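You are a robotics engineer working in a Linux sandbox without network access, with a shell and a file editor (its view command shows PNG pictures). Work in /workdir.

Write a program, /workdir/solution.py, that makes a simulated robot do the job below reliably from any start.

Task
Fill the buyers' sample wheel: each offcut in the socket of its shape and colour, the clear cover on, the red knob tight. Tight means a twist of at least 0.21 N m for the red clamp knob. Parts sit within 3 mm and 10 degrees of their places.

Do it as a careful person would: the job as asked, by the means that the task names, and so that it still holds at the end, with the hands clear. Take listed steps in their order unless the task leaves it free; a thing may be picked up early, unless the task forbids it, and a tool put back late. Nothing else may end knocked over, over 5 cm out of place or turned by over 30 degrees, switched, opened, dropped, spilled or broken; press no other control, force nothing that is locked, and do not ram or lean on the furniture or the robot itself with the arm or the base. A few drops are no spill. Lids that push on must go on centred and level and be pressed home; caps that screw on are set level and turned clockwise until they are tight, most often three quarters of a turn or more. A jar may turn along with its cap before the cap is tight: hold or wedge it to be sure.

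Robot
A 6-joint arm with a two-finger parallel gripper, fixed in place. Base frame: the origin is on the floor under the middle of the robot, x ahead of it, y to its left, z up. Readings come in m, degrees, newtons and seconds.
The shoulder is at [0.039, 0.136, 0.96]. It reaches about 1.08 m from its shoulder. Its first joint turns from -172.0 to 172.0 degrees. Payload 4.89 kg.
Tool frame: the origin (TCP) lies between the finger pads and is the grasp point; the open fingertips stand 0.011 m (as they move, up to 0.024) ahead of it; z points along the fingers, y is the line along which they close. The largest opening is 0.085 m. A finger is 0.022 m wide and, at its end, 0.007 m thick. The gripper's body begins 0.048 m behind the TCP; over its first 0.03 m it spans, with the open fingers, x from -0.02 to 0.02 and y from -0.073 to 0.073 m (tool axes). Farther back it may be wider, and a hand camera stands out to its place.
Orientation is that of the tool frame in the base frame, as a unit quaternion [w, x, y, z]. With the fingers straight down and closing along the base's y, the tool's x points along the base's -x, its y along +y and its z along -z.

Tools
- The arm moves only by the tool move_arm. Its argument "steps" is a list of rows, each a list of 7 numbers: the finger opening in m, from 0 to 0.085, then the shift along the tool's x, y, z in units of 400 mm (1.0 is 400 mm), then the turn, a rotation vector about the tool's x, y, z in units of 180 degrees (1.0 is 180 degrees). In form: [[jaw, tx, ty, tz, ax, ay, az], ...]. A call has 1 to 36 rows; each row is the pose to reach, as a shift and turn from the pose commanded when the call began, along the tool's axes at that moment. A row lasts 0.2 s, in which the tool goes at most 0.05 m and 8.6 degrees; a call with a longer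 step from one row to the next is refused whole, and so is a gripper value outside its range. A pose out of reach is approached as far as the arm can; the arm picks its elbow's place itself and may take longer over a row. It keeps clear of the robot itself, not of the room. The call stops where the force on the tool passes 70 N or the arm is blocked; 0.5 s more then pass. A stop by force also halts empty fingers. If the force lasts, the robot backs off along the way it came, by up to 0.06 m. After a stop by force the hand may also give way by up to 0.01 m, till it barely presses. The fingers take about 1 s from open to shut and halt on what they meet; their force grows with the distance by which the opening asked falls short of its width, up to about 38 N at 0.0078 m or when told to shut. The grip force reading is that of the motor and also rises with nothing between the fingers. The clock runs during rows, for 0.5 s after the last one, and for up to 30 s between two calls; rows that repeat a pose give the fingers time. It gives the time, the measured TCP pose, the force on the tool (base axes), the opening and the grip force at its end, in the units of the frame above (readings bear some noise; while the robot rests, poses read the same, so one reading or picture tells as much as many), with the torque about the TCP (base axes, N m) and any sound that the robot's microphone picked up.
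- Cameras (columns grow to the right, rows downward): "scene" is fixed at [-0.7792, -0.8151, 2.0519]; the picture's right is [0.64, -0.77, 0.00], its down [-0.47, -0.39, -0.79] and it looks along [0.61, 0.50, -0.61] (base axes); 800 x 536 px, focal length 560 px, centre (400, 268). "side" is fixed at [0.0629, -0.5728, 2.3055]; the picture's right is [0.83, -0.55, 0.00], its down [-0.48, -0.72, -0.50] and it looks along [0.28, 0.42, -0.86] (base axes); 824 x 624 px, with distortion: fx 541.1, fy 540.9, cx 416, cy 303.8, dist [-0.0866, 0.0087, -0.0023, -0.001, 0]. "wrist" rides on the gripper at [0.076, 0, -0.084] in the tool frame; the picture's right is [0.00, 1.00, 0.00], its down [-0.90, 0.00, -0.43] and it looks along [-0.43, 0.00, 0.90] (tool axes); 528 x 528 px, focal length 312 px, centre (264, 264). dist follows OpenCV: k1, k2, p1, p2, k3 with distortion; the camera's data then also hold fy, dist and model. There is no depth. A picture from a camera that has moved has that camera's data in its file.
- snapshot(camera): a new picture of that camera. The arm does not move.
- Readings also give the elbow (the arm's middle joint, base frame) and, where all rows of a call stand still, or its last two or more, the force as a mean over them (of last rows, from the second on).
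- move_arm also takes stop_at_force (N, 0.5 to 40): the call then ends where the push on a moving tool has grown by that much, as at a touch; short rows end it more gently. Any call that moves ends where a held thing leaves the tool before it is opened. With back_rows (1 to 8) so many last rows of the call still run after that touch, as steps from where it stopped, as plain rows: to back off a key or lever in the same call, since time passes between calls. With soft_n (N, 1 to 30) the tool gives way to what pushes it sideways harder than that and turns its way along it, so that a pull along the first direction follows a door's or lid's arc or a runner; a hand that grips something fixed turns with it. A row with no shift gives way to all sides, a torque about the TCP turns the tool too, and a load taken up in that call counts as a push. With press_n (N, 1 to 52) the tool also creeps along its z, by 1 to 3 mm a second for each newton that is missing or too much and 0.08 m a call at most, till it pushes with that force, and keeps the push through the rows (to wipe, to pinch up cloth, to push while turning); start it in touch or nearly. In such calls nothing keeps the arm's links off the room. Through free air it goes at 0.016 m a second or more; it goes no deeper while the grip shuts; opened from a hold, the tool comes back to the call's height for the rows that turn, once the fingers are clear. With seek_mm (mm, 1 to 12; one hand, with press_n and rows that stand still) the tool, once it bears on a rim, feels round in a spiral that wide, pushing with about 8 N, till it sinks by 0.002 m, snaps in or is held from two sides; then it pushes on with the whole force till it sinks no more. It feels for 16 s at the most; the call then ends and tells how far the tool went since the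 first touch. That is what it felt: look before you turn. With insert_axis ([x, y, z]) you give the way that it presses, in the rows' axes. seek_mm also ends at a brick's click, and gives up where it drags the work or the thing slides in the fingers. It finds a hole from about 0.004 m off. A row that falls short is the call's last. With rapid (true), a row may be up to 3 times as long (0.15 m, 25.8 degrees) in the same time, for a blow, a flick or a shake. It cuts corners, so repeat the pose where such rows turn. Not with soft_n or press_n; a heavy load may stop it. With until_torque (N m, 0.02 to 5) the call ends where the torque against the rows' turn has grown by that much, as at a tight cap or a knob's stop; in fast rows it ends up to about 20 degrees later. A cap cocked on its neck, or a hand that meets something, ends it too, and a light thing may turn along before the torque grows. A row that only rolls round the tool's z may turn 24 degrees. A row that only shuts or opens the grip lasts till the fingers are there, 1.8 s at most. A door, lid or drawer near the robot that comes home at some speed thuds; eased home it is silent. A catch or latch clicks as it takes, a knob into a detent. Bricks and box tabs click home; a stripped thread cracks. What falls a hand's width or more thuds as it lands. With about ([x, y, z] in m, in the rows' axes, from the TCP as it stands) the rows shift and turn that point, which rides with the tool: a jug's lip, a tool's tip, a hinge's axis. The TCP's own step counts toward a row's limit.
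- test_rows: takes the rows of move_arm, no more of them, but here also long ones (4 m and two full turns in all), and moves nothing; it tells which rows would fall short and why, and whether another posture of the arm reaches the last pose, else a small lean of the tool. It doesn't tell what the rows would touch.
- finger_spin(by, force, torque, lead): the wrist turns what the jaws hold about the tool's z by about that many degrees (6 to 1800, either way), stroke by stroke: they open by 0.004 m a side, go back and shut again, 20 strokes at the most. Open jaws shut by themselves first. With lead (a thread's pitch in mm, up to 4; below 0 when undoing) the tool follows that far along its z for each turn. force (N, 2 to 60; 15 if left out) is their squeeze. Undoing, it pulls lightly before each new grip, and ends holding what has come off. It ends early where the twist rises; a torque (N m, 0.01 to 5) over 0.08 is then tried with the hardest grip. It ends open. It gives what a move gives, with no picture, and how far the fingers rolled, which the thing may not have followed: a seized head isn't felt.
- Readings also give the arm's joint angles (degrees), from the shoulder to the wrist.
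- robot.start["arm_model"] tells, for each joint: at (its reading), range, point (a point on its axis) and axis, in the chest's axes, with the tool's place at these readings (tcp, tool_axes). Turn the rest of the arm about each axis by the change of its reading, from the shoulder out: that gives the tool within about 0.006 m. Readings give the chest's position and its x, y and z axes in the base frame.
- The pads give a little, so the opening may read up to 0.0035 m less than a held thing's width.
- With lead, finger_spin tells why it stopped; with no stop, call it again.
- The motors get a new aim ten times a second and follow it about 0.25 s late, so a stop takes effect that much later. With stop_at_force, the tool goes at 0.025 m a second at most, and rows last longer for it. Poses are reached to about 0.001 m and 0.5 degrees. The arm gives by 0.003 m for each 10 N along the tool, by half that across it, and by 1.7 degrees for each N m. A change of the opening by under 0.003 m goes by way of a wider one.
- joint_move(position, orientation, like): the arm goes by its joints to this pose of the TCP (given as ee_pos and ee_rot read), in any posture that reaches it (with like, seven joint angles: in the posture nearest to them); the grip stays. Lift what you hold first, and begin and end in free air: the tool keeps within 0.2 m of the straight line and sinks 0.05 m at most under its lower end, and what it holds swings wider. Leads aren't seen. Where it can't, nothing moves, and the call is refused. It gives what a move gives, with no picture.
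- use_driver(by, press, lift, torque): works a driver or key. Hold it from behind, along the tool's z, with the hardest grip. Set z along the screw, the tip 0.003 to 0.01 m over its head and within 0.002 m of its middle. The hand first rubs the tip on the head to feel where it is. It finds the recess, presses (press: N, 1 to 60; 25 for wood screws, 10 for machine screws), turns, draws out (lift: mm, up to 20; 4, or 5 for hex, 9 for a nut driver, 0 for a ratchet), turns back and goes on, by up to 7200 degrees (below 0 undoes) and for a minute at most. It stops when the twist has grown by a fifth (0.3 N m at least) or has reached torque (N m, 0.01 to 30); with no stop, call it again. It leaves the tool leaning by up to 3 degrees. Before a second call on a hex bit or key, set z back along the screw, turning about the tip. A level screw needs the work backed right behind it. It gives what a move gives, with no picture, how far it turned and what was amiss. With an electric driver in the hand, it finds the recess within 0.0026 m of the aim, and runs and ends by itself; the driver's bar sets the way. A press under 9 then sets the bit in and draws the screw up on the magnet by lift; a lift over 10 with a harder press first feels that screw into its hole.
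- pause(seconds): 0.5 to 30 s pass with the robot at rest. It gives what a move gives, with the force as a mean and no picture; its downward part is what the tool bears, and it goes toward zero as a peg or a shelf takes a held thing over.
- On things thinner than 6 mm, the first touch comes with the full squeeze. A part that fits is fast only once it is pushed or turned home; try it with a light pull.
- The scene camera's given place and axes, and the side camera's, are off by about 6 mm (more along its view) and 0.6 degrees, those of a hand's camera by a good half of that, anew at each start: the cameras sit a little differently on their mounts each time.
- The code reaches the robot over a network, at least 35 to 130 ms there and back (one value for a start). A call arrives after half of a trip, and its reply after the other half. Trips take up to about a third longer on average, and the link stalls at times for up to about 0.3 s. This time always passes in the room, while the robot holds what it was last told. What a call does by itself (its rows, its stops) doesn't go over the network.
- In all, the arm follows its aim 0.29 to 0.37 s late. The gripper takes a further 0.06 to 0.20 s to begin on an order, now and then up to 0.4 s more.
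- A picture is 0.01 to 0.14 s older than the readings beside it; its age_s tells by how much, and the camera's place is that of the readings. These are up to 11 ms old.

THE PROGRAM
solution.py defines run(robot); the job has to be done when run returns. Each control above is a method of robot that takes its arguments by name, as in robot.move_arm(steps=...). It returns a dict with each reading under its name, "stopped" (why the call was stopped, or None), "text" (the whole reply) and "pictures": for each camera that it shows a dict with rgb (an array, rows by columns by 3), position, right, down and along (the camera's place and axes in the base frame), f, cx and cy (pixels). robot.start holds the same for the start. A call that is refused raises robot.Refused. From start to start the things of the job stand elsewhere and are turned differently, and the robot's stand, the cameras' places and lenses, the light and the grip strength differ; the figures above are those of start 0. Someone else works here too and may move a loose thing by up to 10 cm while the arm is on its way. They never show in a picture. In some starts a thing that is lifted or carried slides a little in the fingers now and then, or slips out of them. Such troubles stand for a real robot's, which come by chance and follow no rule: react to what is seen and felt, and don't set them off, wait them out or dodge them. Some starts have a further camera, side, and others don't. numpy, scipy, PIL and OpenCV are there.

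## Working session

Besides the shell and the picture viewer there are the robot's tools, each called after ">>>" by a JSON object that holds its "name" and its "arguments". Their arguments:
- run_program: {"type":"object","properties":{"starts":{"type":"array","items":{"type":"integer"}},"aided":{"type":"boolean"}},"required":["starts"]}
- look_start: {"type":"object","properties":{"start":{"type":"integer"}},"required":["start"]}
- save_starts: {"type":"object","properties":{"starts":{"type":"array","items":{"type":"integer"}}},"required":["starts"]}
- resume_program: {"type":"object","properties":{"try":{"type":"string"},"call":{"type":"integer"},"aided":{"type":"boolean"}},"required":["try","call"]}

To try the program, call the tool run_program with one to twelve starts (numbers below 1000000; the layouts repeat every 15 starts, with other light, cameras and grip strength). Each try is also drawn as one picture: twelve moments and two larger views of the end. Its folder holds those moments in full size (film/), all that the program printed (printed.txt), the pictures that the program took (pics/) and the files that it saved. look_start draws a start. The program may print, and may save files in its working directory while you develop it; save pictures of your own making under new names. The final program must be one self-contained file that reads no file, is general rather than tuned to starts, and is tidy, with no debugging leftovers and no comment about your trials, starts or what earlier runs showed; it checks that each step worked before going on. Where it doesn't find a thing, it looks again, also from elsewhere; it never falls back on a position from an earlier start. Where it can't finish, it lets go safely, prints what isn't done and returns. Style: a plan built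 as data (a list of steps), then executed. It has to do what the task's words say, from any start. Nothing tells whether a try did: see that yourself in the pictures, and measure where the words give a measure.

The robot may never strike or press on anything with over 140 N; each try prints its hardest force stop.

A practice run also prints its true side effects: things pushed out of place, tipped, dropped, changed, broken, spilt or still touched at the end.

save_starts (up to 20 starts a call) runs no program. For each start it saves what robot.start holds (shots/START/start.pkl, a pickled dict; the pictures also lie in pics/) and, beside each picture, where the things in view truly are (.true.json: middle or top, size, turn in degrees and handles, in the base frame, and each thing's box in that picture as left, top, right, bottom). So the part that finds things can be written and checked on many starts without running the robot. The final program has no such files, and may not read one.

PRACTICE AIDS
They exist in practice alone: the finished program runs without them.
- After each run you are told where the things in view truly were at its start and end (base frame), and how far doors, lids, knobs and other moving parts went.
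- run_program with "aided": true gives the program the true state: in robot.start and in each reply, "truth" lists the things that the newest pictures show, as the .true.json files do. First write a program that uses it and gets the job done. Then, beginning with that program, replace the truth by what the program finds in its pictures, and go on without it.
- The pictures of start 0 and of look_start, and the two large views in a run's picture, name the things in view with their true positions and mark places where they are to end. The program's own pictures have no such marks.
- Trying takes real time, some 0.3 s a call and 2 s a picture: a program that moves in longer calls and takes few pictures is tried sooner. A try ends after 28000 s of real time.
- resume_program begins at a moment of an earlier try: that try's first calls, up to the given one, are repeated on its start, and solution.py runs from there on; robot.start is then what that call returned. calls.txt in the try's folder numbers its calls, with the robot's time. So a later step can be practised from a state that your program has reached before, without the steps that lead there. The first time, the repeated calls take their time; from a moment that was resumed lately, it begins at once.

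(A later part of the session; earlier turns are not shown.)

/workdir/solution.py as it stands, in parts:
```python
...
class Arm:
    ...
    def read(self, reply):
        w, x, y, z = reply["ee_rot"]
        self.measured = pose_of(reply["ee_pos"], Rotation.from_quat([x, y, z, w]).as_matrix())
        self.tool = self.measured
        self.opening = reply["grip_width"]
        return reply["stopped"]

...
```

View /workdir/v/end021.png

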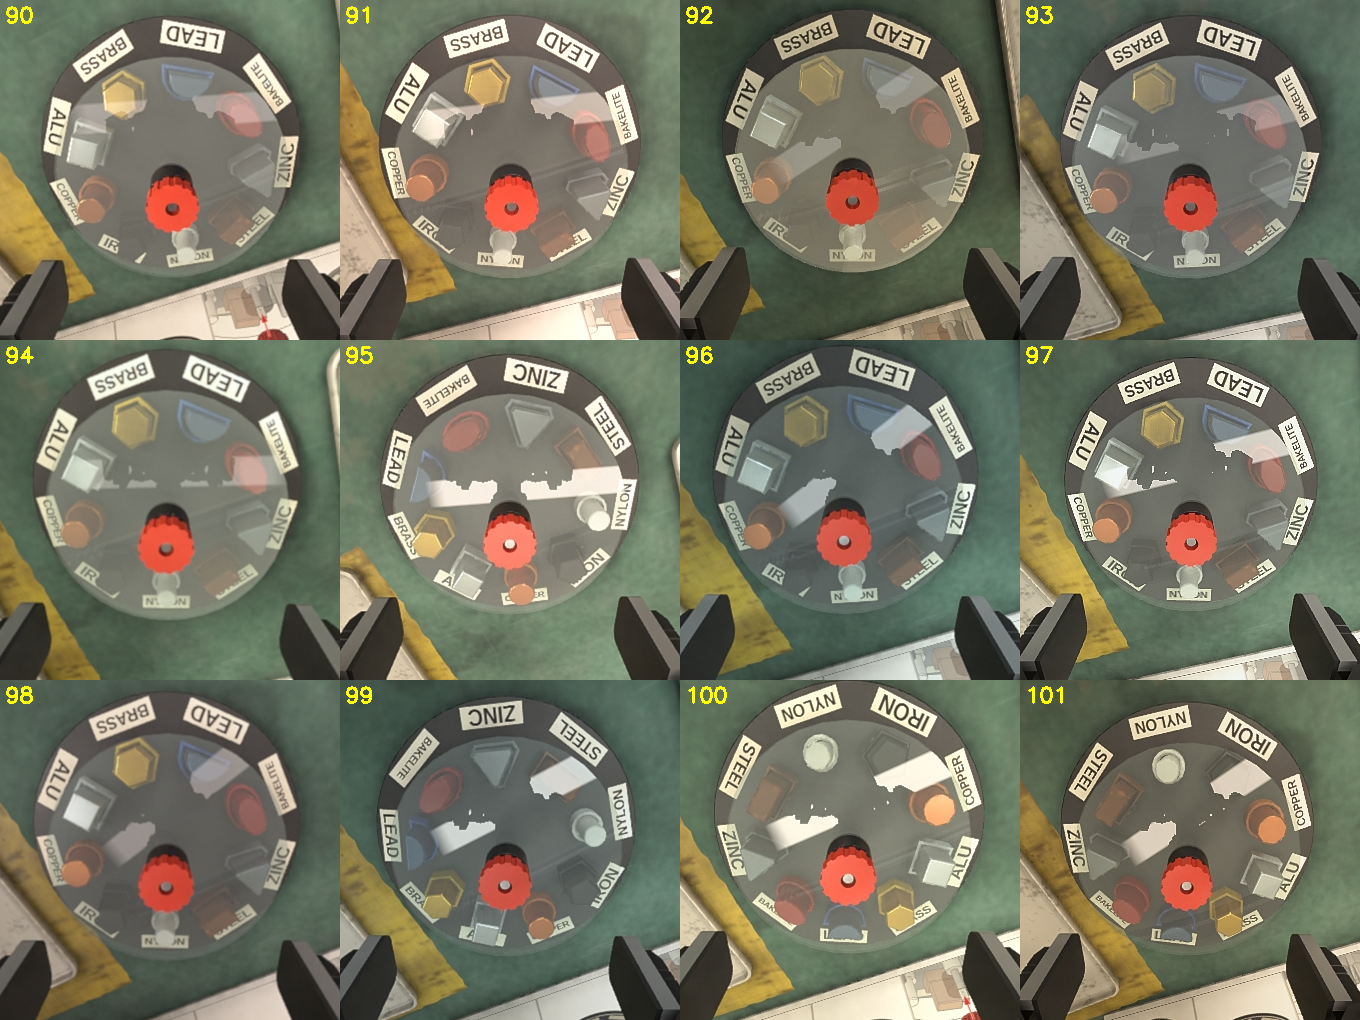

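>>> {"name": "run_program", "arguments": {"starts": [102,103,104,20417,31553,48262,57019,663071,704488,815334,929647,990013]}}

```text
start 102: the program ran to its end; ended at 586 s after 297 calls; force stops 0; side effects: none; picture: runs/022_start102/film.png
truly, at the start (base frame, m): sample wheel middle [0.787, -0.452, 0.786], turned -90.0 degrees; brass hexagon middle [0.58, -0.315, 0.76], turned -96.0 degrees; aluminium square middle [0.931, -0.197, 0.76], turned -24.0 degrees; copper round middle [0.847, -0.175, 0.764], turned -87.0 degrees; cast iron pentagon middle [0.597, -0.229, 0.76], turned -179.0 degrees; nylon rod middle [0.853, -0.232, 0.764], turned 7.0 degrees; rusty steel flat middle [0.711, 0.021, 0.76], turned -59.0 degrees; zinc triangle middle [0.584, -0.139, 0.76], turned 49.0 degrees; bakelite oval middle [0.788, -0.187, 0.764], turned 47.0 degrees; lead half round middle [0.633, -0.338, 0.76], turned 44.0 degrees; clear cover disc middle [0.767, -0.74, 0.756], turned 27.0 degrees; red clamp knob middle [0.899, -0.597, 0.749], turned 8.0 degrees; offcut tray middle [0.78, -0.17, 0.746], turned -90.0 degrees
truly, at the end (base frame, m): sample wheel middle [0.787, -0.452, 0.786], turned -90.0 degrees; brass hexagon middle [0.721, -0.453, 0.772], turned -89.0 degrees; aluminium square middle [0.737, -0.494, 0.772], turned -49.0 degrees; copper round middle [0.776, -0.517, 0.772], turned -108.0 degrees; cast iron pentagon middle [0.819, -0.509, 0.772], turned 100.0 degrees; nylon rod middle [0.849, -0.474, 0.772], turned -135.0 degrees; rusty steel flat middle [0.849, -0.43, 0.772], turned -71.0 degrees; zinc triangle middle [0.819, -0.392, 0.772], turned 29.0 degrees; bakelite oval middle [0.775, -0.387, 0.772], turned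 7.0 degrees; lead half round middle [0.737, -0.41, 0.772], turned -131.0 degrees; clear cover disc middle [0.787, -0.452, 0.805], turned 117.0 degrees; red clamp knob middle [0.787, -0.452, 0.826], turned 85.0 degrees; offcut tray middle [0.78, -0.17, 0.746], turned -90.0 degrees
done: the wheel is filled and clamped

start 103: the program ran to its end; ended at 579 s after 310 calls; force stops 0; side effects: none; picture: runs/022_start103/film.png
truly, at the start (base frame, m): sample wheel middle [0.541, -0.336, 0.786], turned -98.0 degrees; brass hexagon middle [0.734, -0.161, 0.764], turned -111.0 degrees; aluminium square middle [0.472, -0.04, 0.76], turned -120.0 degrees; copper round middle [0.561, 0.04, 0.76], turned 39.0 degrees; cast iron pentagon middle [0.783, -0.433, 0.76], turned -51.0 degrees; nylon rod middle [0.773, -0.149, 0.764], turned -157.0 degrees; rusty steel flat middle [0.982, -0.077, 0.76], turned -50.0 degrees; zinc triangle middle [0.539, -0.136, 0.76], turned 41.0 degrees; bakelite oval middle [0.668, -0.027, 0.764], turned -135.0 degrees; lead half round middle [0.641, 0.122, 0.76], turned 140.0 degrees; clear cover disc middle [0.751, -0.594, 0.756], turned -89.0 degrees; red clamp knob middle [0.6, -0.554, 0.749], turned 154.0 degrees
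truly, at the end (base frame, m): sample wheel middle [0.541, -0.336, 0.786], turned -98.0 degrees; brass hexagon middle [0.475, -0.327, 0.772], turned -158.0 degrees; aluminium square middle [0.485, -0.371, 0.772], turned -148.0 degrees; copper round middle [0.521, -0.399, 0.772], turned 7.0 degrees; cast iron pentagon middle [0.567, -0.397, 0.772], turned -50.0 degrees; nylon rod middle [0.599, -0.367, 0.772], turned 174.0 degrees; rusty steel flat middle [0.605, -0.322, 0.772], turned -78.0 degrees; zinc triangle middle [0.58, -0.281, 0.772], turned 20.0 degrees; bakelite oval middle [0.538, -0.271, 0.772], turned -178.0 degrees; lead half round middle [0.496, -0.288, 0.772], turned -137.0 degrees; clear cover disc middle [0.541, -0.336, 0.805], turned 7.0 degrees; red clamp knob middle [0.541, -0.336, 0.826], turned 84.0 degrees; cover tray middle [0.737, -0.621, 0.746], turned -89.0 degrees; offcut tray middle [0.73, -0.07, 0.746], turned -90.0 degrees
done: the wheel is filled and clamped

start 104: the program ran to its end; ended at 614 s after 308 calls; force stops 0; side effects: none; picture: runs/022_start104/film.png
truly, at the start (base frame, m): sample wheel middle [0.58, -0.309, 0.786], turned -6.0 degrees; brass hexagon middle [0.633, -0.114, 0.76], turned -138.0 degrees; aluminium square middle [1.039, -0.015, 0.76], turned -85.0 degrees; copper round middle [0.916, -0.028, 0.76], turned 53.0 degrees; cast iron pentagon middle [0.795, -0.375, 0.76], turned -73.0 degrees; nylon rod middle [0.684, -0.063, 0.764], turned -161.0 degrees; rusty steel flat middle [0.893, -0.343, 0.76], turned -111.0 degrees; zinc triangle middle [0.69, 0.011, 0.764], turned -65.0 degrees; bakelite oval middle [0.804, 0.152, 0.76], turned -100.0 degrees; lead half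 round middle [0.823, -0.309, 0.76], turned -176.0 degrees; clear cover disc middle [0.794, -0.549, 0.756], turned -90.0 degrees; red clamp knob middle [0.74, -0.771, 0.749], turned -28.0 degrees; offcut tray middle [0.773, -0.05, 0.746], turned -88.0 degrees
truly, at the end (base frame, m): sample wheel middle [0.58, -0.309, 0.786], turned -6.0 degrees; brass hexagon middle [0.573, -0.375, 0.772], turned -126.0 degrees; aluminium square middle [0.617, -0.363, 0.772], turned -146.0 degrees; copper round middle [0.644, -0.326, 0.772], turned 22.0 degrees; cast iron pentagon middle [0.641, -0.282, 0.772], turned -102.0 degrees; nylon rod middle [0.609, -0.25, 0.772], turned 173.0 degrees; rusty steel flat middle [0.564, -0.246, 0.772], turned 14.0 degrees; zinc triangle middle [0.528, -0.268, 0.772], turned -6.0 degrees; bakelite oval middle [0.515, -0.314, 0.772], turned 95.0 degrees; lead half round middle [0.534, -0.355, 0.772], turned -47.0 degrees; clear cover disc middle [0.58, -0.309, 0.805], turned 8.0 degrees; red clamp knob middle [0.58, -0.309, 0.826], turned 130.0 degrees; cover tray middle [0.78, -0.575, 0.746], turned -90.0 degrees; offcut tray middle [0.773, -0.05, 0.746], turned -88.0 degrees
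done: the wheel is filled and clamped

start 20417: the program ran to its end; ended at 641 s after 316 calls; force stops 0; side effects: none; picture: runs/022_start20417/film.png
truly, at the start (base frame, m): sample wheel middle [0.785, -0.268, 0.786], turned -90.0 degrees; brass hexagon middle [0.873, 0.137, 0.76], turned 139.0 degrees; aluminium square middle [0.944, -0.206, 0.76], turned 164.0 degrees; copper round middle [0.968, 0.059, 0.76], turned 138.0 degrees; cast iron pentagon middle [0.625, -0.289, 0.76], turned -27.0 degrees; nylon rod middle [0.779, -0.087, 0.764], turned -162.0 degrees; rusty steel flat middle [0.607, -0.209, 0.76], turned -38.0 degrees; zinc triangle middle [0.709, -0.015, 0.764], turned 71.0 degrees; bakelite oval middle [0.545, -0.089, 0.76], turned -38.0 degrees; lead half round middle [0.606, 0.061, 0.76], turned -106.0 degrees; clear cover disc middle [0.801, -0.596, 0.756], turned -74.0 degrees; red clamp knob middle [0.512, -0.381, 0.749], turned 112.0 degrees
truly, at the end (base frame, m): sample wheel middle [0.785, -0.268, 0.786], turned -90.0 degrees; brass hexagon middle [0.72, -0.268, 0.772], turned 89.0 degrees; aluminium square middle [0.735, -0.31, 0.772], turned 129.0 degrees; copper round middle [0.774, -0.333, 0.772], turned -156.0 degrees; cast iron pentagon middle [0.819, -0.324, 0.772], turned -43.0 degrees; nylon rod middle [0.847, -0.291, 0.772], turned 178.0 degrees; rusty steel flat middle [0.847, -0.245, 0.772], turned -70.0 degrees; zinc triangle middle [0.817, -0.209, 0.772], turned 30.0 degrees; bakelite oval middle [0.774, -0.203, 0.772], turned 11.0 degrees; lead half round middle [0.735, -0.227, 0.772], turned -129.0 degrees; clear cover disc middle [0.786, -0.268, 0.805], turned 106.0 degrees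; red clamp knob middle [0.785, -0.268, 0.826], turned 124.0 degrees; offcut tray middle [0.78, -0.02, 0.746], turned -90.0 degrees
done: the wheel is filled and clamped

start 31553: the program ran to its end; ended at 699 s after 347 calls; force stops 0; side effects: none; picture: runs/022_start31553/film.png
truly, at the start (base frame, m): sample wheel middle [0.845, -0.413, 0.786], turned -99.0 degrees; brass hexagon middle [0.771, -0.147, 0.764], turned -169.0 degrees; aluminium square middle [0.871, 0.069, 0.76], turned -29.0 degrees; copper round middle [0.693, -0.374, 0.76], turned 66.0 degrees; cast iron pentagon middle [0.58, -0.058, 0.76], turned -83.0 degrees; nylon rod middle [0.901, -0.26, 0.76], turned 75.0 degrees; rusty steel flat middle [0.801, -0.225, 0.764], turned -180.0 degrees; zinc triangle middle [0.645, -0.181, 0.76], turned 103.0 degrees; bakelite oval middle [0.981, -0.069, 0.76], turned 78.0 degrees; lead half round middle [0.771, -0.028, 0.764], turned -88.0 degrees; clear cover disc middle [0.831, -0.647, 0.756], turned -89.0 degrees; red clamp knob middle [0.596, -0.837, 0.749], turned 43.0 degrees
truly, at the end (base frame, m): sample wheel middle [0.845, -0.412, 0.786], turned -99.0 degrees; brass hexagon middle [0.78, -0.402, 0.772], turned -160.0 degrees; aluminium square middle [0.788, -0.446, 0.772], turned -59.0 degrees; copper round middle [0.823, -0.474, 0.772], turned 77.0 degrees; cast iron pentagon middle [0.868, -0.474, 0.772], turned 92.0 degrees; nylon rod middle [0.902, -0.445, 0.772], turned 59.0 degrees; rusty steel flat middle [0.909, -0.4, 0.772], turned -79.0 degrees; zinc triangle middle [0.885, -0.359, 0.772], turned 20.0 degrees; bakelite oval middle [0.844, -0.347, 0.772], turned -178.0 degrees; lead half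 round middle [0.803, -0.363, 0.772], turned 40.0 degrees; clear cover disc middle [0.845, -0.413, 0.805], turned -9.0 degrees; red clamp knob middle [0.845, -0.412, 0.826], turned 123.0 degrees; offcut tray middle [0.83, -0.12, 0.746], turned -90.0 degrees
the lead half round in its socket: the lead half round left the fingers
done: the wheel is filled and clamped

start 48262: the program ran to its end; ended at 559 s after 290 calls; force stops 0; side effects: none; picture: runs/022_start48262/film.png
truly, at the start (base frame, m): sample wheel middle [0.77, -0.245, 0.786], turned -90.0 degrees; brass hexagon middle [0.962, 0.048, 0.76], turned 105.0 degrees; aluminium square middle [0.901, 0.176, 0.76], turned 177.0 degrees; copper round middle [0.573, -0.153, 0.76], turned -93.0 degrees; cast iron pentagon middle [0.616, -0.287, 0.76], turned 11.0 degrees; nylon rod middle [0.651, 0.077, 0.76], turned -117.0 degrees; rusty steel flat middle [0.908, -0.161, 0.76], turned 144.0 degrees; zinc triangle middle [0.631, -0.138, 0.76], turned 87.0 degrees; bakelite oval middle [0.702, 0.08, 0.764], turned 138.0 degrees; lead half round middle [0.708, -0.019, 0.764], turned -30.0 degrees; clear cover disc middle [0.791, -0.527, 0.756], turned -167.0 degrees; red clamp knob middle [0.614, -0.363, 0.749], turned -156.0 degrees
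truly, at the end (base frame, m): sample wheel middle [0.77, -0.245, 0.786], turned -90.0 degrees; brass hexagon middle [0.704, -0.245, 0.772], turned 91.0 degrees; aluminium square middle [0.719, -0.287, 0.772], turned 130.0 degrees; copper round middle [0.758, -0.31, 0.772], turned -103.0 degrees; cast iron pentagon middle [0.802, -0.301, 0.772], turned 31.0 degrees; nylon rod middle [0.832, -0.268, 0.772], turned -152.0 degrees; rusty steel flat middle [0.831, -0.222, 0.772], turned 110.0 degrees; zinc triangle middle [0.802, -0.186, 0.772], turned 30.0 degrees; bakelite oval middle [0.758, -0.18, 0.772], turned -172.0 degrees; lead half round middle [0.72, -0.204, 0.772], turned -130.0 degrees; clear cover disc middle [0.769, -0.245, 0.805], turned -153.0 degrees; red clamp knob middle [0.77, -0.245, 0.826], turned -154.0 degrees; offcut tray middle [0.78, 0.03, 0.746], turned -90.0 degrees
done: the wheel is filled and clamped

start 57019: the program ran to its end; ended at 591 s after 289 calls; force stops 0; side effects: none; picture: runs/022_start57019/film.png
truly, at the start (base frame, m): sample wheel middle [0.787, -0.273, 0.786], turned -91.0 degrees; brass hexagon middle [0.959, 0.149, 0.76], turned 107.0 degrees; aluminium square middle [0.906, -0.006, 0.764], turned 105.0 degrees; copper round middle [0.675, 0.056, 0.76], turned -141.0 degrees; cast iron pentagon middle [0.93, -0.236, 0.76], turned 177.0 degrees; nylon rod middle [0.966, -0.163, 0.76], turned -58.0 degrees; rusty steel flat middle [0.978, -0.034, 0.76], turned -73.0 degrees; zinc triangle middle [0.977, 0.03, 0.76], turned 162.0 degrees; bakelite oval middle [0.91, 0.143, 0.76], turned 68.0 degrees; lead half round middle [0.602, -0.092, 0.76], turned -82.0 degrees; clear cover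 disc middle [0.852, -0.602, 0.756], turned -78.0 degrees; red clamp knob middle [0.687, -0.63, 0.749], turned -161.0 degrees
truly, at the end (base frame, m): sample wheel middle [0.787, -0.273, 0.786], turned -91.0 degrees; brass hexagon middle [0.722, -0.273, 0.772], turned -152.0 degrees; aluminium square middle [0.736, -0.314, 0.772], turned 39.0 degrees; copper round middle [0.775, -0.338, 0.772], turned 178.0 degrees; cast iron pentagon middle [0.819, -0.332, 0.772], turned 172.0 degrees; nylon rod middle [0.849, -0.296, 0.772], turned 41.0 degrees; rusty steel flat middle [0.849, -0.251, 0.772], turned 109.0 degrees; zinc triangle middle [0.824, -0.217, 0.772], turned -92.0 degrees; bakelite oval middle [0.777, -0.209, 0.772], turned 12.0 degrees; lead half round middle [0.738, -0.23, 0.772], turned -131.0 degrees; clear cover disc middle [0.787, -0.274, 0.805], turned 101.0 degrees; red clamp knob middle [0.787, -0.273, 0.826], turned -148.0 degrees; offcut tray middle [0.83, -0.02, 0.746], turned -90.0 degrees
done: the wheel is filled and clamped

start 663071: the program ran to its end; ended at 570 s after 286 calls; force stops 0; side effects: none; picture: runs/022_start663071/film.png
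truly, at the start (base frame, m): sample wheel middle [0.819, -0.368, 0.786], turned 96.0 degrees; brass hexagon middle [0.645, -0.433, 0.76], turned 33.0 degrees; aluminium square middle [0.743, -0.209, 0.76], turned 133.0 degrees; copper round middle [0.66, 0.01, 0.76], turned -59.0 degrees; cast iron pentagon middle [0.903, -0.152, 0.764], turned 133.0 degrees; nylon rod middle [1.025, -0.054, 0.76], turned -98.0 degrees; rusty steel flat middle [0.978, 0.071, 0.76], turned 167.0 degrees; zinc triangle middle [0.811, 0.084, 0.76], turned -150.0 degrees; bakelite oval middle [0.851, 0.026, 0.764], turned -18.0 degrees; lead half round middle [0.786, 0.002, 0.764], turned -178.0 degrees; clear cover disc middle [0.844, -0.599, 0.756], turned -90.0 degrees; red clamp knob middle [0.573, -0.533, 0.749], turned -68.0 degrees
truly, at the end (base frame, m): sample wheel middle [0.819, -0.368, 0.786], turned 96.0 degrees; brass hexagon middle [0.884, -0.36, 0.772], turned 37.0 degrees; aluminium square middle [0.864, -0.32, 0.772], turned 137.0 degrees; copper round middle [0.823, -0.302, 0.772], turned -78.0 degrees; cast iron pentagon middle [0.779, -0.316, 0.772], turned 145.0 degrees; nylon rod middle [0.755, -0.351, 0.772], turned 15.0 degrees; rusty steel flat middle [0.759, -0.396, 0.772], turned -63.0 degrees; zinc triangle middle [0.788, -0.428, 0.772], turned 97.0 degrees; bakelite oval middle [0.836, -0.431, 0.772], turned 18.0 degrees; lead half round middle [0.872, -0.404, 0.772], turned 58.0 degrees; clear cover disc middle [0.819, -0.367, 0.805], turned 21.0 degrees; red clamp knob middle [0.819, -0.368, 0.826], turned -63.0 degrees; offcut tray middle [0.819, -0.077, 0.746], turned -89.0 degrees
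done: the wheel is filled and clamped

start 704488: the program ran to its end; ended at 557 s after 288 calls; force stops 0; side effects: none; picture: runs/022_start704488/film.png
truly, at the start (base frame, m): sample wheel middle [0.54, -0.337, 0.786], turned -98.0 degrees; brass hexagon middle [0.734, -0.161, 0.764], turned -111.0 degrees; aluminium square middle [0.472, -0.04, 0.76], turned -120.0 degrees; copper round middle [0.561, 0.04, 0.76], turned 39.0 degrees; cast iron pentagon middle [0.783, -0.433, 0.76], turned -51.0 degrees; nylon rod middle [0.773, -0.149, 0.764], turned -158.0 degrees; rusty steel flat middle [0.982, -0.077, 0.76], turned -50.0 degrees; zinc triangle middle [0.539, -0.136, 0.76], turned 41.0 degrees; bakelite oval middle [0.668, -0.027, 0.764], turned -135.0 degrees; lead half round middle [0.641, 0.122, 0.76], turned 140.0 degrees; clear cover disc middle [0.751, -0.595, 0.756], turned -89.0 degrees; red clamp knob middle [0.6, -0.554, 0.749], turned 154.0 degrees; offcut tray middle [0.73, -0.07, 0.746], turned -90.0 degrees
truly, at the end (base frame, m): sample wheel middle [0.54, -0.337, 0.786], turned -98.0 degrees; brass hexagon middle [0.475, -0.327, 0.772], turned -159.0 degrees; aluminium square middle [0.484, -0.371, 0.772], turned -148.0 degrees; copper round middle [0.52, -0.399, 0.772], turned 8.0 degrees; cast iron pentagon middle [0.566, -0.396, 0.772], turned -50.0 degrees; nylon rod middle [0.598, -0.367, 0.772], turned 174.0 degrees; rusty steel flat middle [0.605, -0.322, 0.772], turned -79.0 degrees; zinc triangle middle [0.58, -0.282, 0.772], turned 21.0 degrees; bakelite oval middle [0.538, -0.27, 0.772], turned -173.0 degrees; lead half round middle [0.496, -0.289, 0.772], turned -138.0 degrees; clear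 cover disc middle [0.54, -0.337, 0.805], turned 7.0 degrees; red clamp knob middle [0.54, -0.337, 0.826], turned 87.0 degrees; cover tray middle [0.737, -0.621, 0.746], turned -89.0 degrees; offcut tray middle [0.73, -0.07, 0.746], turned -90.0 degrees
done: the wheel is filled and clamped

start 815334: the program ran to its end; ended at 700 s after 383 calls; force stops 0; side effects: none; picture: runs/022_start815334/film.png
truly, at the start (base frame, m): sample wheel middle [0.788, -0.399, 0.786], turned 7.0 degrees; brass hexagon middle [0.82, -0.1, 0.764], turned 54.0 degrees; aluminium square middle [1.025, -0.02, 0.76], turned -10.0 degrees; copper round middle [0.782, -0.157, 0.764], turned 170.0 degrees; cast iron pentagon middle [0.626, -0.114, 0.76], turned -155.0 degrees; nylon rod middle [0.717, -0.017, 0.764], turned -62.0 degrees; rusty steel flat middle [0.621, 0.035, 0.76], turned 151.0 degrees; zinc triangle middle [0.915, -0.242, 0.76], turned 120.0 degrees; bakelite oval middle [0.972, -0.104, 0.76], turned -109.0 degrees; lead half round middle [0.553, -0.315, 0.76], turned 123.0 degrees; clear cover disc middle [0.806, -0.66, 0.756], turned -92.0 degrees; red clamp knob middle [0.612, -0.637, 0.749], turned 131.0 degrees
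truly, at the end (base frame, m): sample wheel middle [0.788, -0.399, 0.786], turned 8.0 degrees; brass hexagon middle [0.796, -0.465, 0.772], turned 67.0 degrees; aluminium square middle [0.836, -0.443, 0.772], turned 47.0 degrees; copper round middle [0.853, -0.402, 0.772], turned 155.0 degrees; cast iron pentagon middle [0.838, -0.36, 0.772], turned 128.0 degrees; nylon rod middle [0.802, -0.334, 0.772], turned -74.0 degrees; rusty steel flat middle [0.757, -0.341, 0.772], turned -153.0 degrees; zinc triangle middle [0.724, -0.376, 0.772], turned 127.0 degrees; bakelite oval middle [0.724, -0.419, 0.772], turned -71.0 degrees; lead half round middle [0.753, -0.453, 0.772], turned -33.0 degrees; clear cover disc middle [0.787, -0.399, 0.805], turned 36.0 degrees; red clamp knob middle [0.788, -0.399, 0.826], turned 141.0 degrees; offcut tray middle [0.78, -0.12, 0.746], turned -90.0 degrees
the cast iron pentagon in its socket: the cast iron pentagon left the fingers
the cast iron pentagon in its socket: the cast iron pentagon left the fingers
done: the wheel is filled and clamped

start 929647: the program ran to its end; ended at 540 s after 291 calls; force stops 0; side effects: none; picture: runs/022_start929647/film.png
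truly, at the start (base frame, m): sample wheel middle [0.77, -0.245, 0.786], turned -90.0 degrees; brass hexagon middle [0.962, 0.048, 0.76], turned 105.0 degrees; aluminium square middle [0.901, 0.176, 0.76], turned 177.0 degrees; copper round middle [0.573, -0.153, 0.76], turned -93.0 degrees; cast iron pentagon middle [0.616, -0.287, 0.76], turned 11.0 degrees; nylon rod middle [0.651, 0.077, 0.76], turned -117.0 degrees; rusty steel flat middle [0.908, -0.161, 0.76], turned 144.0 degrees; zinc triangle middle [0.631, -0.138, 0.76], turned 87.0 degrees; bakelite oval middle [0.702, 0.08, 0.764], turned 138.0 degrees; lead half round middle [0.708, -0.019, 0.764], turned -30.0 degrees; clear cover disc middle [0.791, -0.526, 0.756], turned -167.0 degrees; red clamp knob middle [0.614, -0.363, 0.749], turned -156.0 degrees
truly, at the end (base frame, m): sample wheel middle [0.77, -0.245, 0.786], turned -90.0 degrees; brass hexagon middle [0.704, -0.244, 0.772], turned 91.0 degrees; aluminium square middle [0.72, -0.287, 0.772], turned 130.0 degrees; copper round middle [0.758, -0.31, 0.772], turned -102.0 degrees; cast iron pentagon middle [0.802, -0.301, 0.772], turned 29.0 degrees; nylon rod middle [0.832, -0.267, 0.772], turned -152.0 degrees; rusty steel flat middle [0.832, -0.222, 0.772], turned 111.0 degrees; zinc triangle middle [0.801, -0.185, 0.772], turned 31.0 degrees; bakelite oval middle [0.758, -0.18, 0.772], turned -174.0 degrees; lead half round middle [0.72, -0.203, 0.772], turned -129.0 degrees; clear cover disc middle [0.77, -0.244, 0.805], turned -152.0 degrees; red clamp knob middle [0.77, -0.245, 0.826], turned -155.0 degrees; offcut tray middle [0.78, 0.03, 0.746], turned -90.0 degrees
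done: the wheel is filled and clamped

start 990013: the program ran to its end; ended at 643 s after 361 calls; force stops 0; side effects: none; picture: runs/022_start990013/film.png
truly, at the start (base frame, m): sample wheel middle [0.54, -0.337, 0.786], turned -98.0 degrees; brass hexagon middle [0.734, -0.161, 0.764], turned -111.0 degrees; aluminium square middle [0.472, -0.04, 0.76], turned -120.0 degrees; copper round middle [0.561, 0.04, 0.76], turned 39.0 degrees; cast iron pentagon middle [0.783, -0.433, 0.76], turned -51.0 degrees; nylon rod middle [0.773, -0.149, 0.764], turned -158.0 degrees; rusty steel flat middle [0.982, -0.077, 0.76], turned -50.0 degrees; zinc triangle middle [0.539, -0.136, 0.76], turned 41.0 degrees; bakelite oval middle [0.668, -0.027, 0.764], turned -135.0 degrees; lead half round middle [0.641, 0.122, 0.76], turned 140.0 degrees; clear cover disc middle [0.751, -0.595, 0.756], turned -89.0 degrees; red clamp knob middle [0.6, -0.554, 0.749], turned 154.0 degrees; offcut tray middle [0.73, -0.07, 0.746], turned -90.0 degrees
truly, at the end (base frame, m): sample wheel middle [0.54, -0.337, 0.786], turned -98.0 degrees; brass hexagon middle [0.475, -0.327, 0.772], turned -158.0 degrees; aluminium square middle [0.485, -0.371, 0.772], turned -149.0 degrees; copper round middle [0.52, -0.399, 0.772], turned 6.0 degrees; cast iron pentagon middle [0.566, -0.396, 0.772], turned -49.0 degrees; nylon rod middle [0.599, -0.367, 0.772], turned 174.0 degrees; rusty steel flat middle [0.605, -0.322, 0.772], turned -79.0 degrees; zinc triangle middle [0.58, -0.282, 0.772], turned 21.0 degrees; bakelite oval middle [0.539, -0.271, 0.772], turned -176.0 degrees; lead half round middle [0.496, -0.288, 0.772], turned -138.0 degrees; clear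 cover disc middle [0.54, -0.336, 0.805], turned 6.0 degrees; red clamp knob middle [0.54, -0.337, 0.826], turned 100.0 degrees; cover tray middle [0.737, -0.621, 0.746], turned -89.0 degrees; offcut tray middle [0.73, -0.07, 0.746], turned -90.0 degrees
the rusty steel flat in its socket: the rusty steel flat left the fingers
the zinc triangle in its socket: the zinc triangle left the fingers
the clear cover on: the clear cover left the fingers
done: the wheel is filled and clamped
```

```bash
cd /workdir; python - <<'E'
s=open('dev/check021.py').read()
a=s.index("D='''")+5; b=s.index("'''",a)
D='''102 787 -452 -90 721 -453 -89 737 -494 -49 776 -517 -108 819 -509 100 849 -474 -135 849 -430 -71 819 -392 29 775 -387 7 737 -410 -131 787 -452 787 -452
103 541 -336 -98 475 -327 -158 485 -371 -148 521 -399 7 567 -397 -50 599 -367 174 605 -322 -78 580 -281 20 538 -271 -178 496 -288 -137 541 -336 541 -336
104 580 -309 -6 573 -375 -126 617 -363 -146 644 -326 22 641 -282 -102 609 -250 173 564 -246 14 528 -268 -6 515 -314 95 534 -355 -47 580 -309 580 -309
20417 785 -268 -90 720 -268 89 735 -310 129 774 -333 -156 819 -324 -43 847 -291 178 847 -245 -70 817 -209 30 774 -203 11 735 -227 -129 786 -268 785 -268
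31553 845 -412 -99 780 -402 -160 788 -446 -59 823 -474 77 868 -474 92 902 -445 59 909 -400 -79 885 -359 20 844 -347 -178 803 -363 40 845 -413 845 -412
48262 770 -245 -90 704 -245 91 719 -287 130 758 -310 -103 802 -301 31 832 -268 -152 831 -222 110 802 -186 30 758 -180 -172 720 -204 -130 769 -245 770 -245
57019 787 -273 -91 722 -273 -152 736 -314 39 775 -338 178 819 -332 172 849 -296 41 849 -251 109 824 -217 -92 777 -209 12 738 -230 -131 787 -274 787 -273
663071 819 -368 96 884 -360 37 864 -320 137 823 -302 -78 779 -316 145 755 -351 15 759 -396 -63 788 -428 97 836 -431 18 872 -404 58 819 -367 819 -368
704488 540 -337 -98 475 -327 -159 484 -371 -148 520 -399 8 566 -396 -50 598 -367 174 605 -322 -79 580 -282 21 538 -270 -173 496 -289 -138 540 -337 540 -337
815334 788 -399 8 796 -465 67 836 -443 47 853 -402 155 838 -360 128 802 -334 -74 757 -341 -153 724 -376 127 724 -419 -71 753 -453 -33 787 -399 788 -399
929647 770 -245 -90 704 -244 91 720 -287 130 758 -310 -102 802 -301 29 832 -267 -152 832 -222 111 801 -185 31 758 -180 -174 720 -203 -129 770 -244 770 -245
990013 540 -337 -98 475 -327 -158 485 -371 -149 520 -399 6 566 -396 -49 599 -367 174 605 -322 -79 580 -282 21 539 -271 -176 496 -288 -138 540 -336 540 -337'''
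exec(s[:a]+D+s[b:])
import cv2,glob,numpy as np
ims=[]
for l in D.split('\n'):
    n=l.split()[0]
    f=sorted(glob.glob('/workdir/runs/022_start%s/pics/*wrist.png'%n),key=lambda p:int(p.split('/')[-1].split('_')[0]))[-1]
    im=cv2.imread(f)[60:400,94:434].copy(); cv2.putText(im,n,(5,22),0,0.7,(0,255,255),2); ims.append(im)
cv2.imwrite('/workdir/v/end022.png',np.vstack([np.hstack(ims[k:k+4]) for k in (0,4,8)]))
E
for r in runs/022_start*; do echo -n "${r##*start}: "; grep finger_spin $r/calls.txt | wc -l; done | tr '\n' ' '; echo; grep -c "left the fingers" runs/02[12]_start*/printed.txt | grep -v ":0"; cmp solution.py dev/final_v4.py && echo same
```

```text
102 offcuts max 1.0 mm 3 deg cover 0.0 knob 0.0 mm 
103 offcuts max 1.3 mm 2 deg cover 0.0 knob 0.0 mm 
104 offcuts max 1.9 mm 1 deg cover 0.0 knob 0.0 mm 
20417 offcuts max 1.7 mm 1 deg cover 1.0 knob 0.0 mm 
31553 offcuts max 1.9 mm 179 deg cover 1.0 knob 0.0 mm [  1.   0.   0.   1.   0.   0.   1.   1. 179.]
48262 offcuts max 1.7 mm 2 deg cover 1.0 knob 0.0 mm 
57019 offcuts max 1.5 mm 3 deg cover 1.0 knob 0.0 mm 
663071 offcuts max 1.9 mm 2 deg cover 1.0 knob 0.0 mm 
704488 offcuts max 1.4 mm 5 deg cover 0.0 knob 0.0 mm 
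815334 offcuts max 2.0 mm 1 deg cover 1.0 knob 0.0 mm 
929647 offcuts max 1.0 mm 4 deg cover 1.0 knob 0.0 mm 
990013 offcuts max 1.4 mm 2 deg cover 1.0 knob 0.0 mm 
102: 4 103: 4 104: 4 20417: 4 31553: 4 48262: 4 57019: 4 663071: 4 704488: 4 815334: 4 929647: 4 990013: 4 
runs/021_start90/printed.txt:1
runs/021_start92/printed.txt:2
runs/021_start94/printed.txt:1
runs/021_start96/printed.txt:1
runs/022_start31553/printed.txt:1
runs/022_start815334/printed.txt:2
runs/022_start990013/printed.txt:3
same
```

View /workdir/v/end022.png

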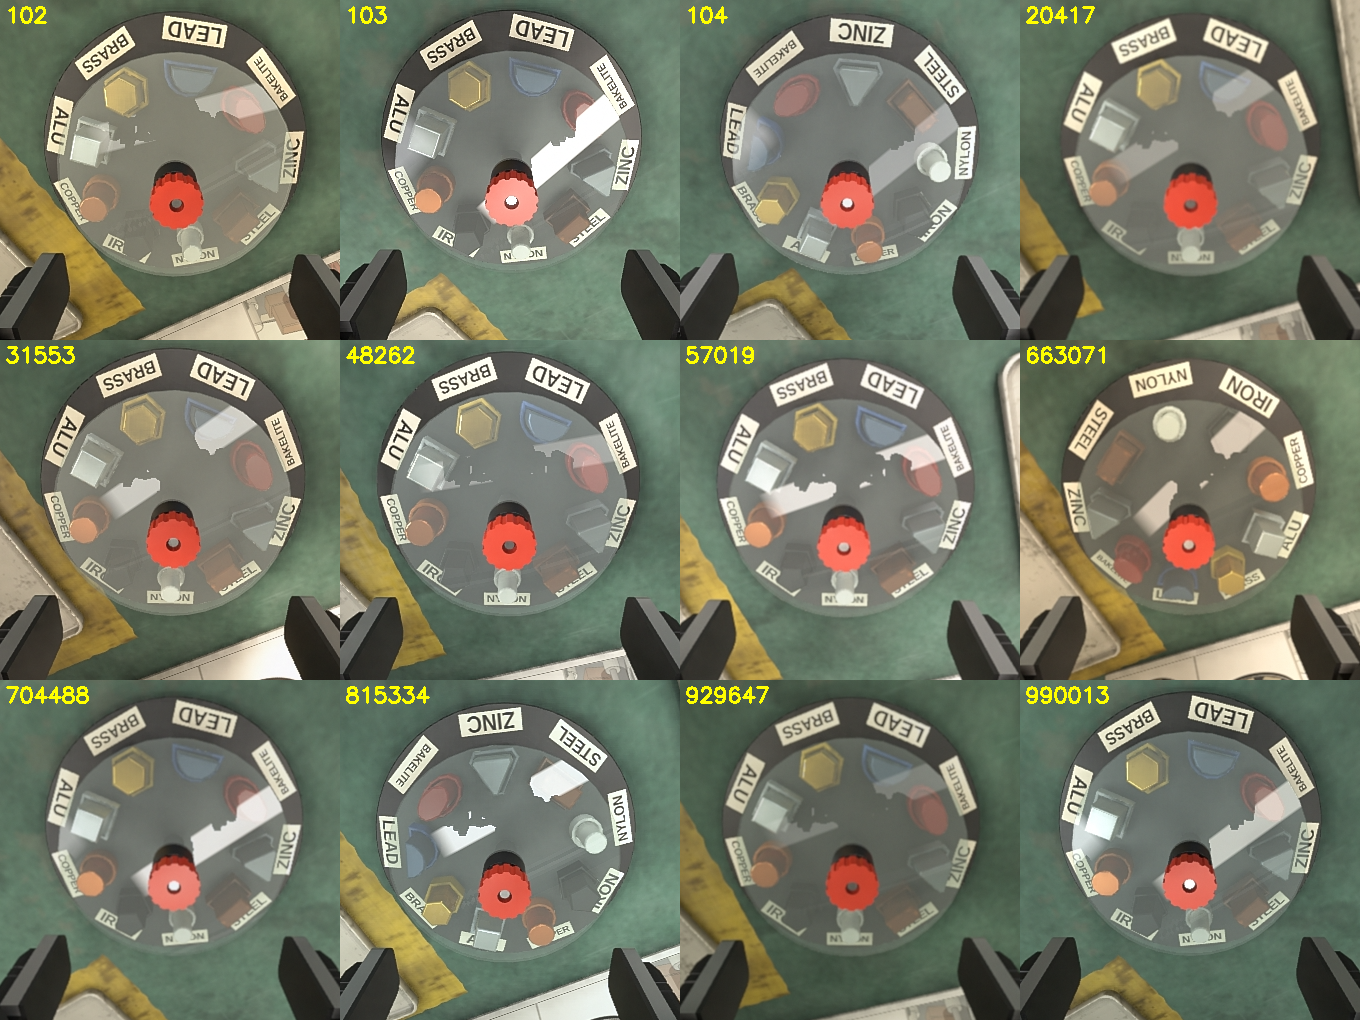

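```bash
cd /workdir && cmp solution.py dev/final_v4.py && echo identical && wc -l solution.py && python3 -c "import ast;ast.parse(open('solution.py').read());print('parses')" && grep -nE "^(import|from) " solution.py; grep -nE "open\(|truth|pickle|imwrite|np\.(save|load)|\.save\(" solution.py || echo "no file access, no truth"
```

```text
identical
1666 solution.py
parses
8:from dataclasses import dataclass, replace
9:from functools import cache
10:from itertools import islice, product
12:import cv2
13:import numpy as np
14:from scipy.spatial.transform import Rotation
no file access, no truth
```

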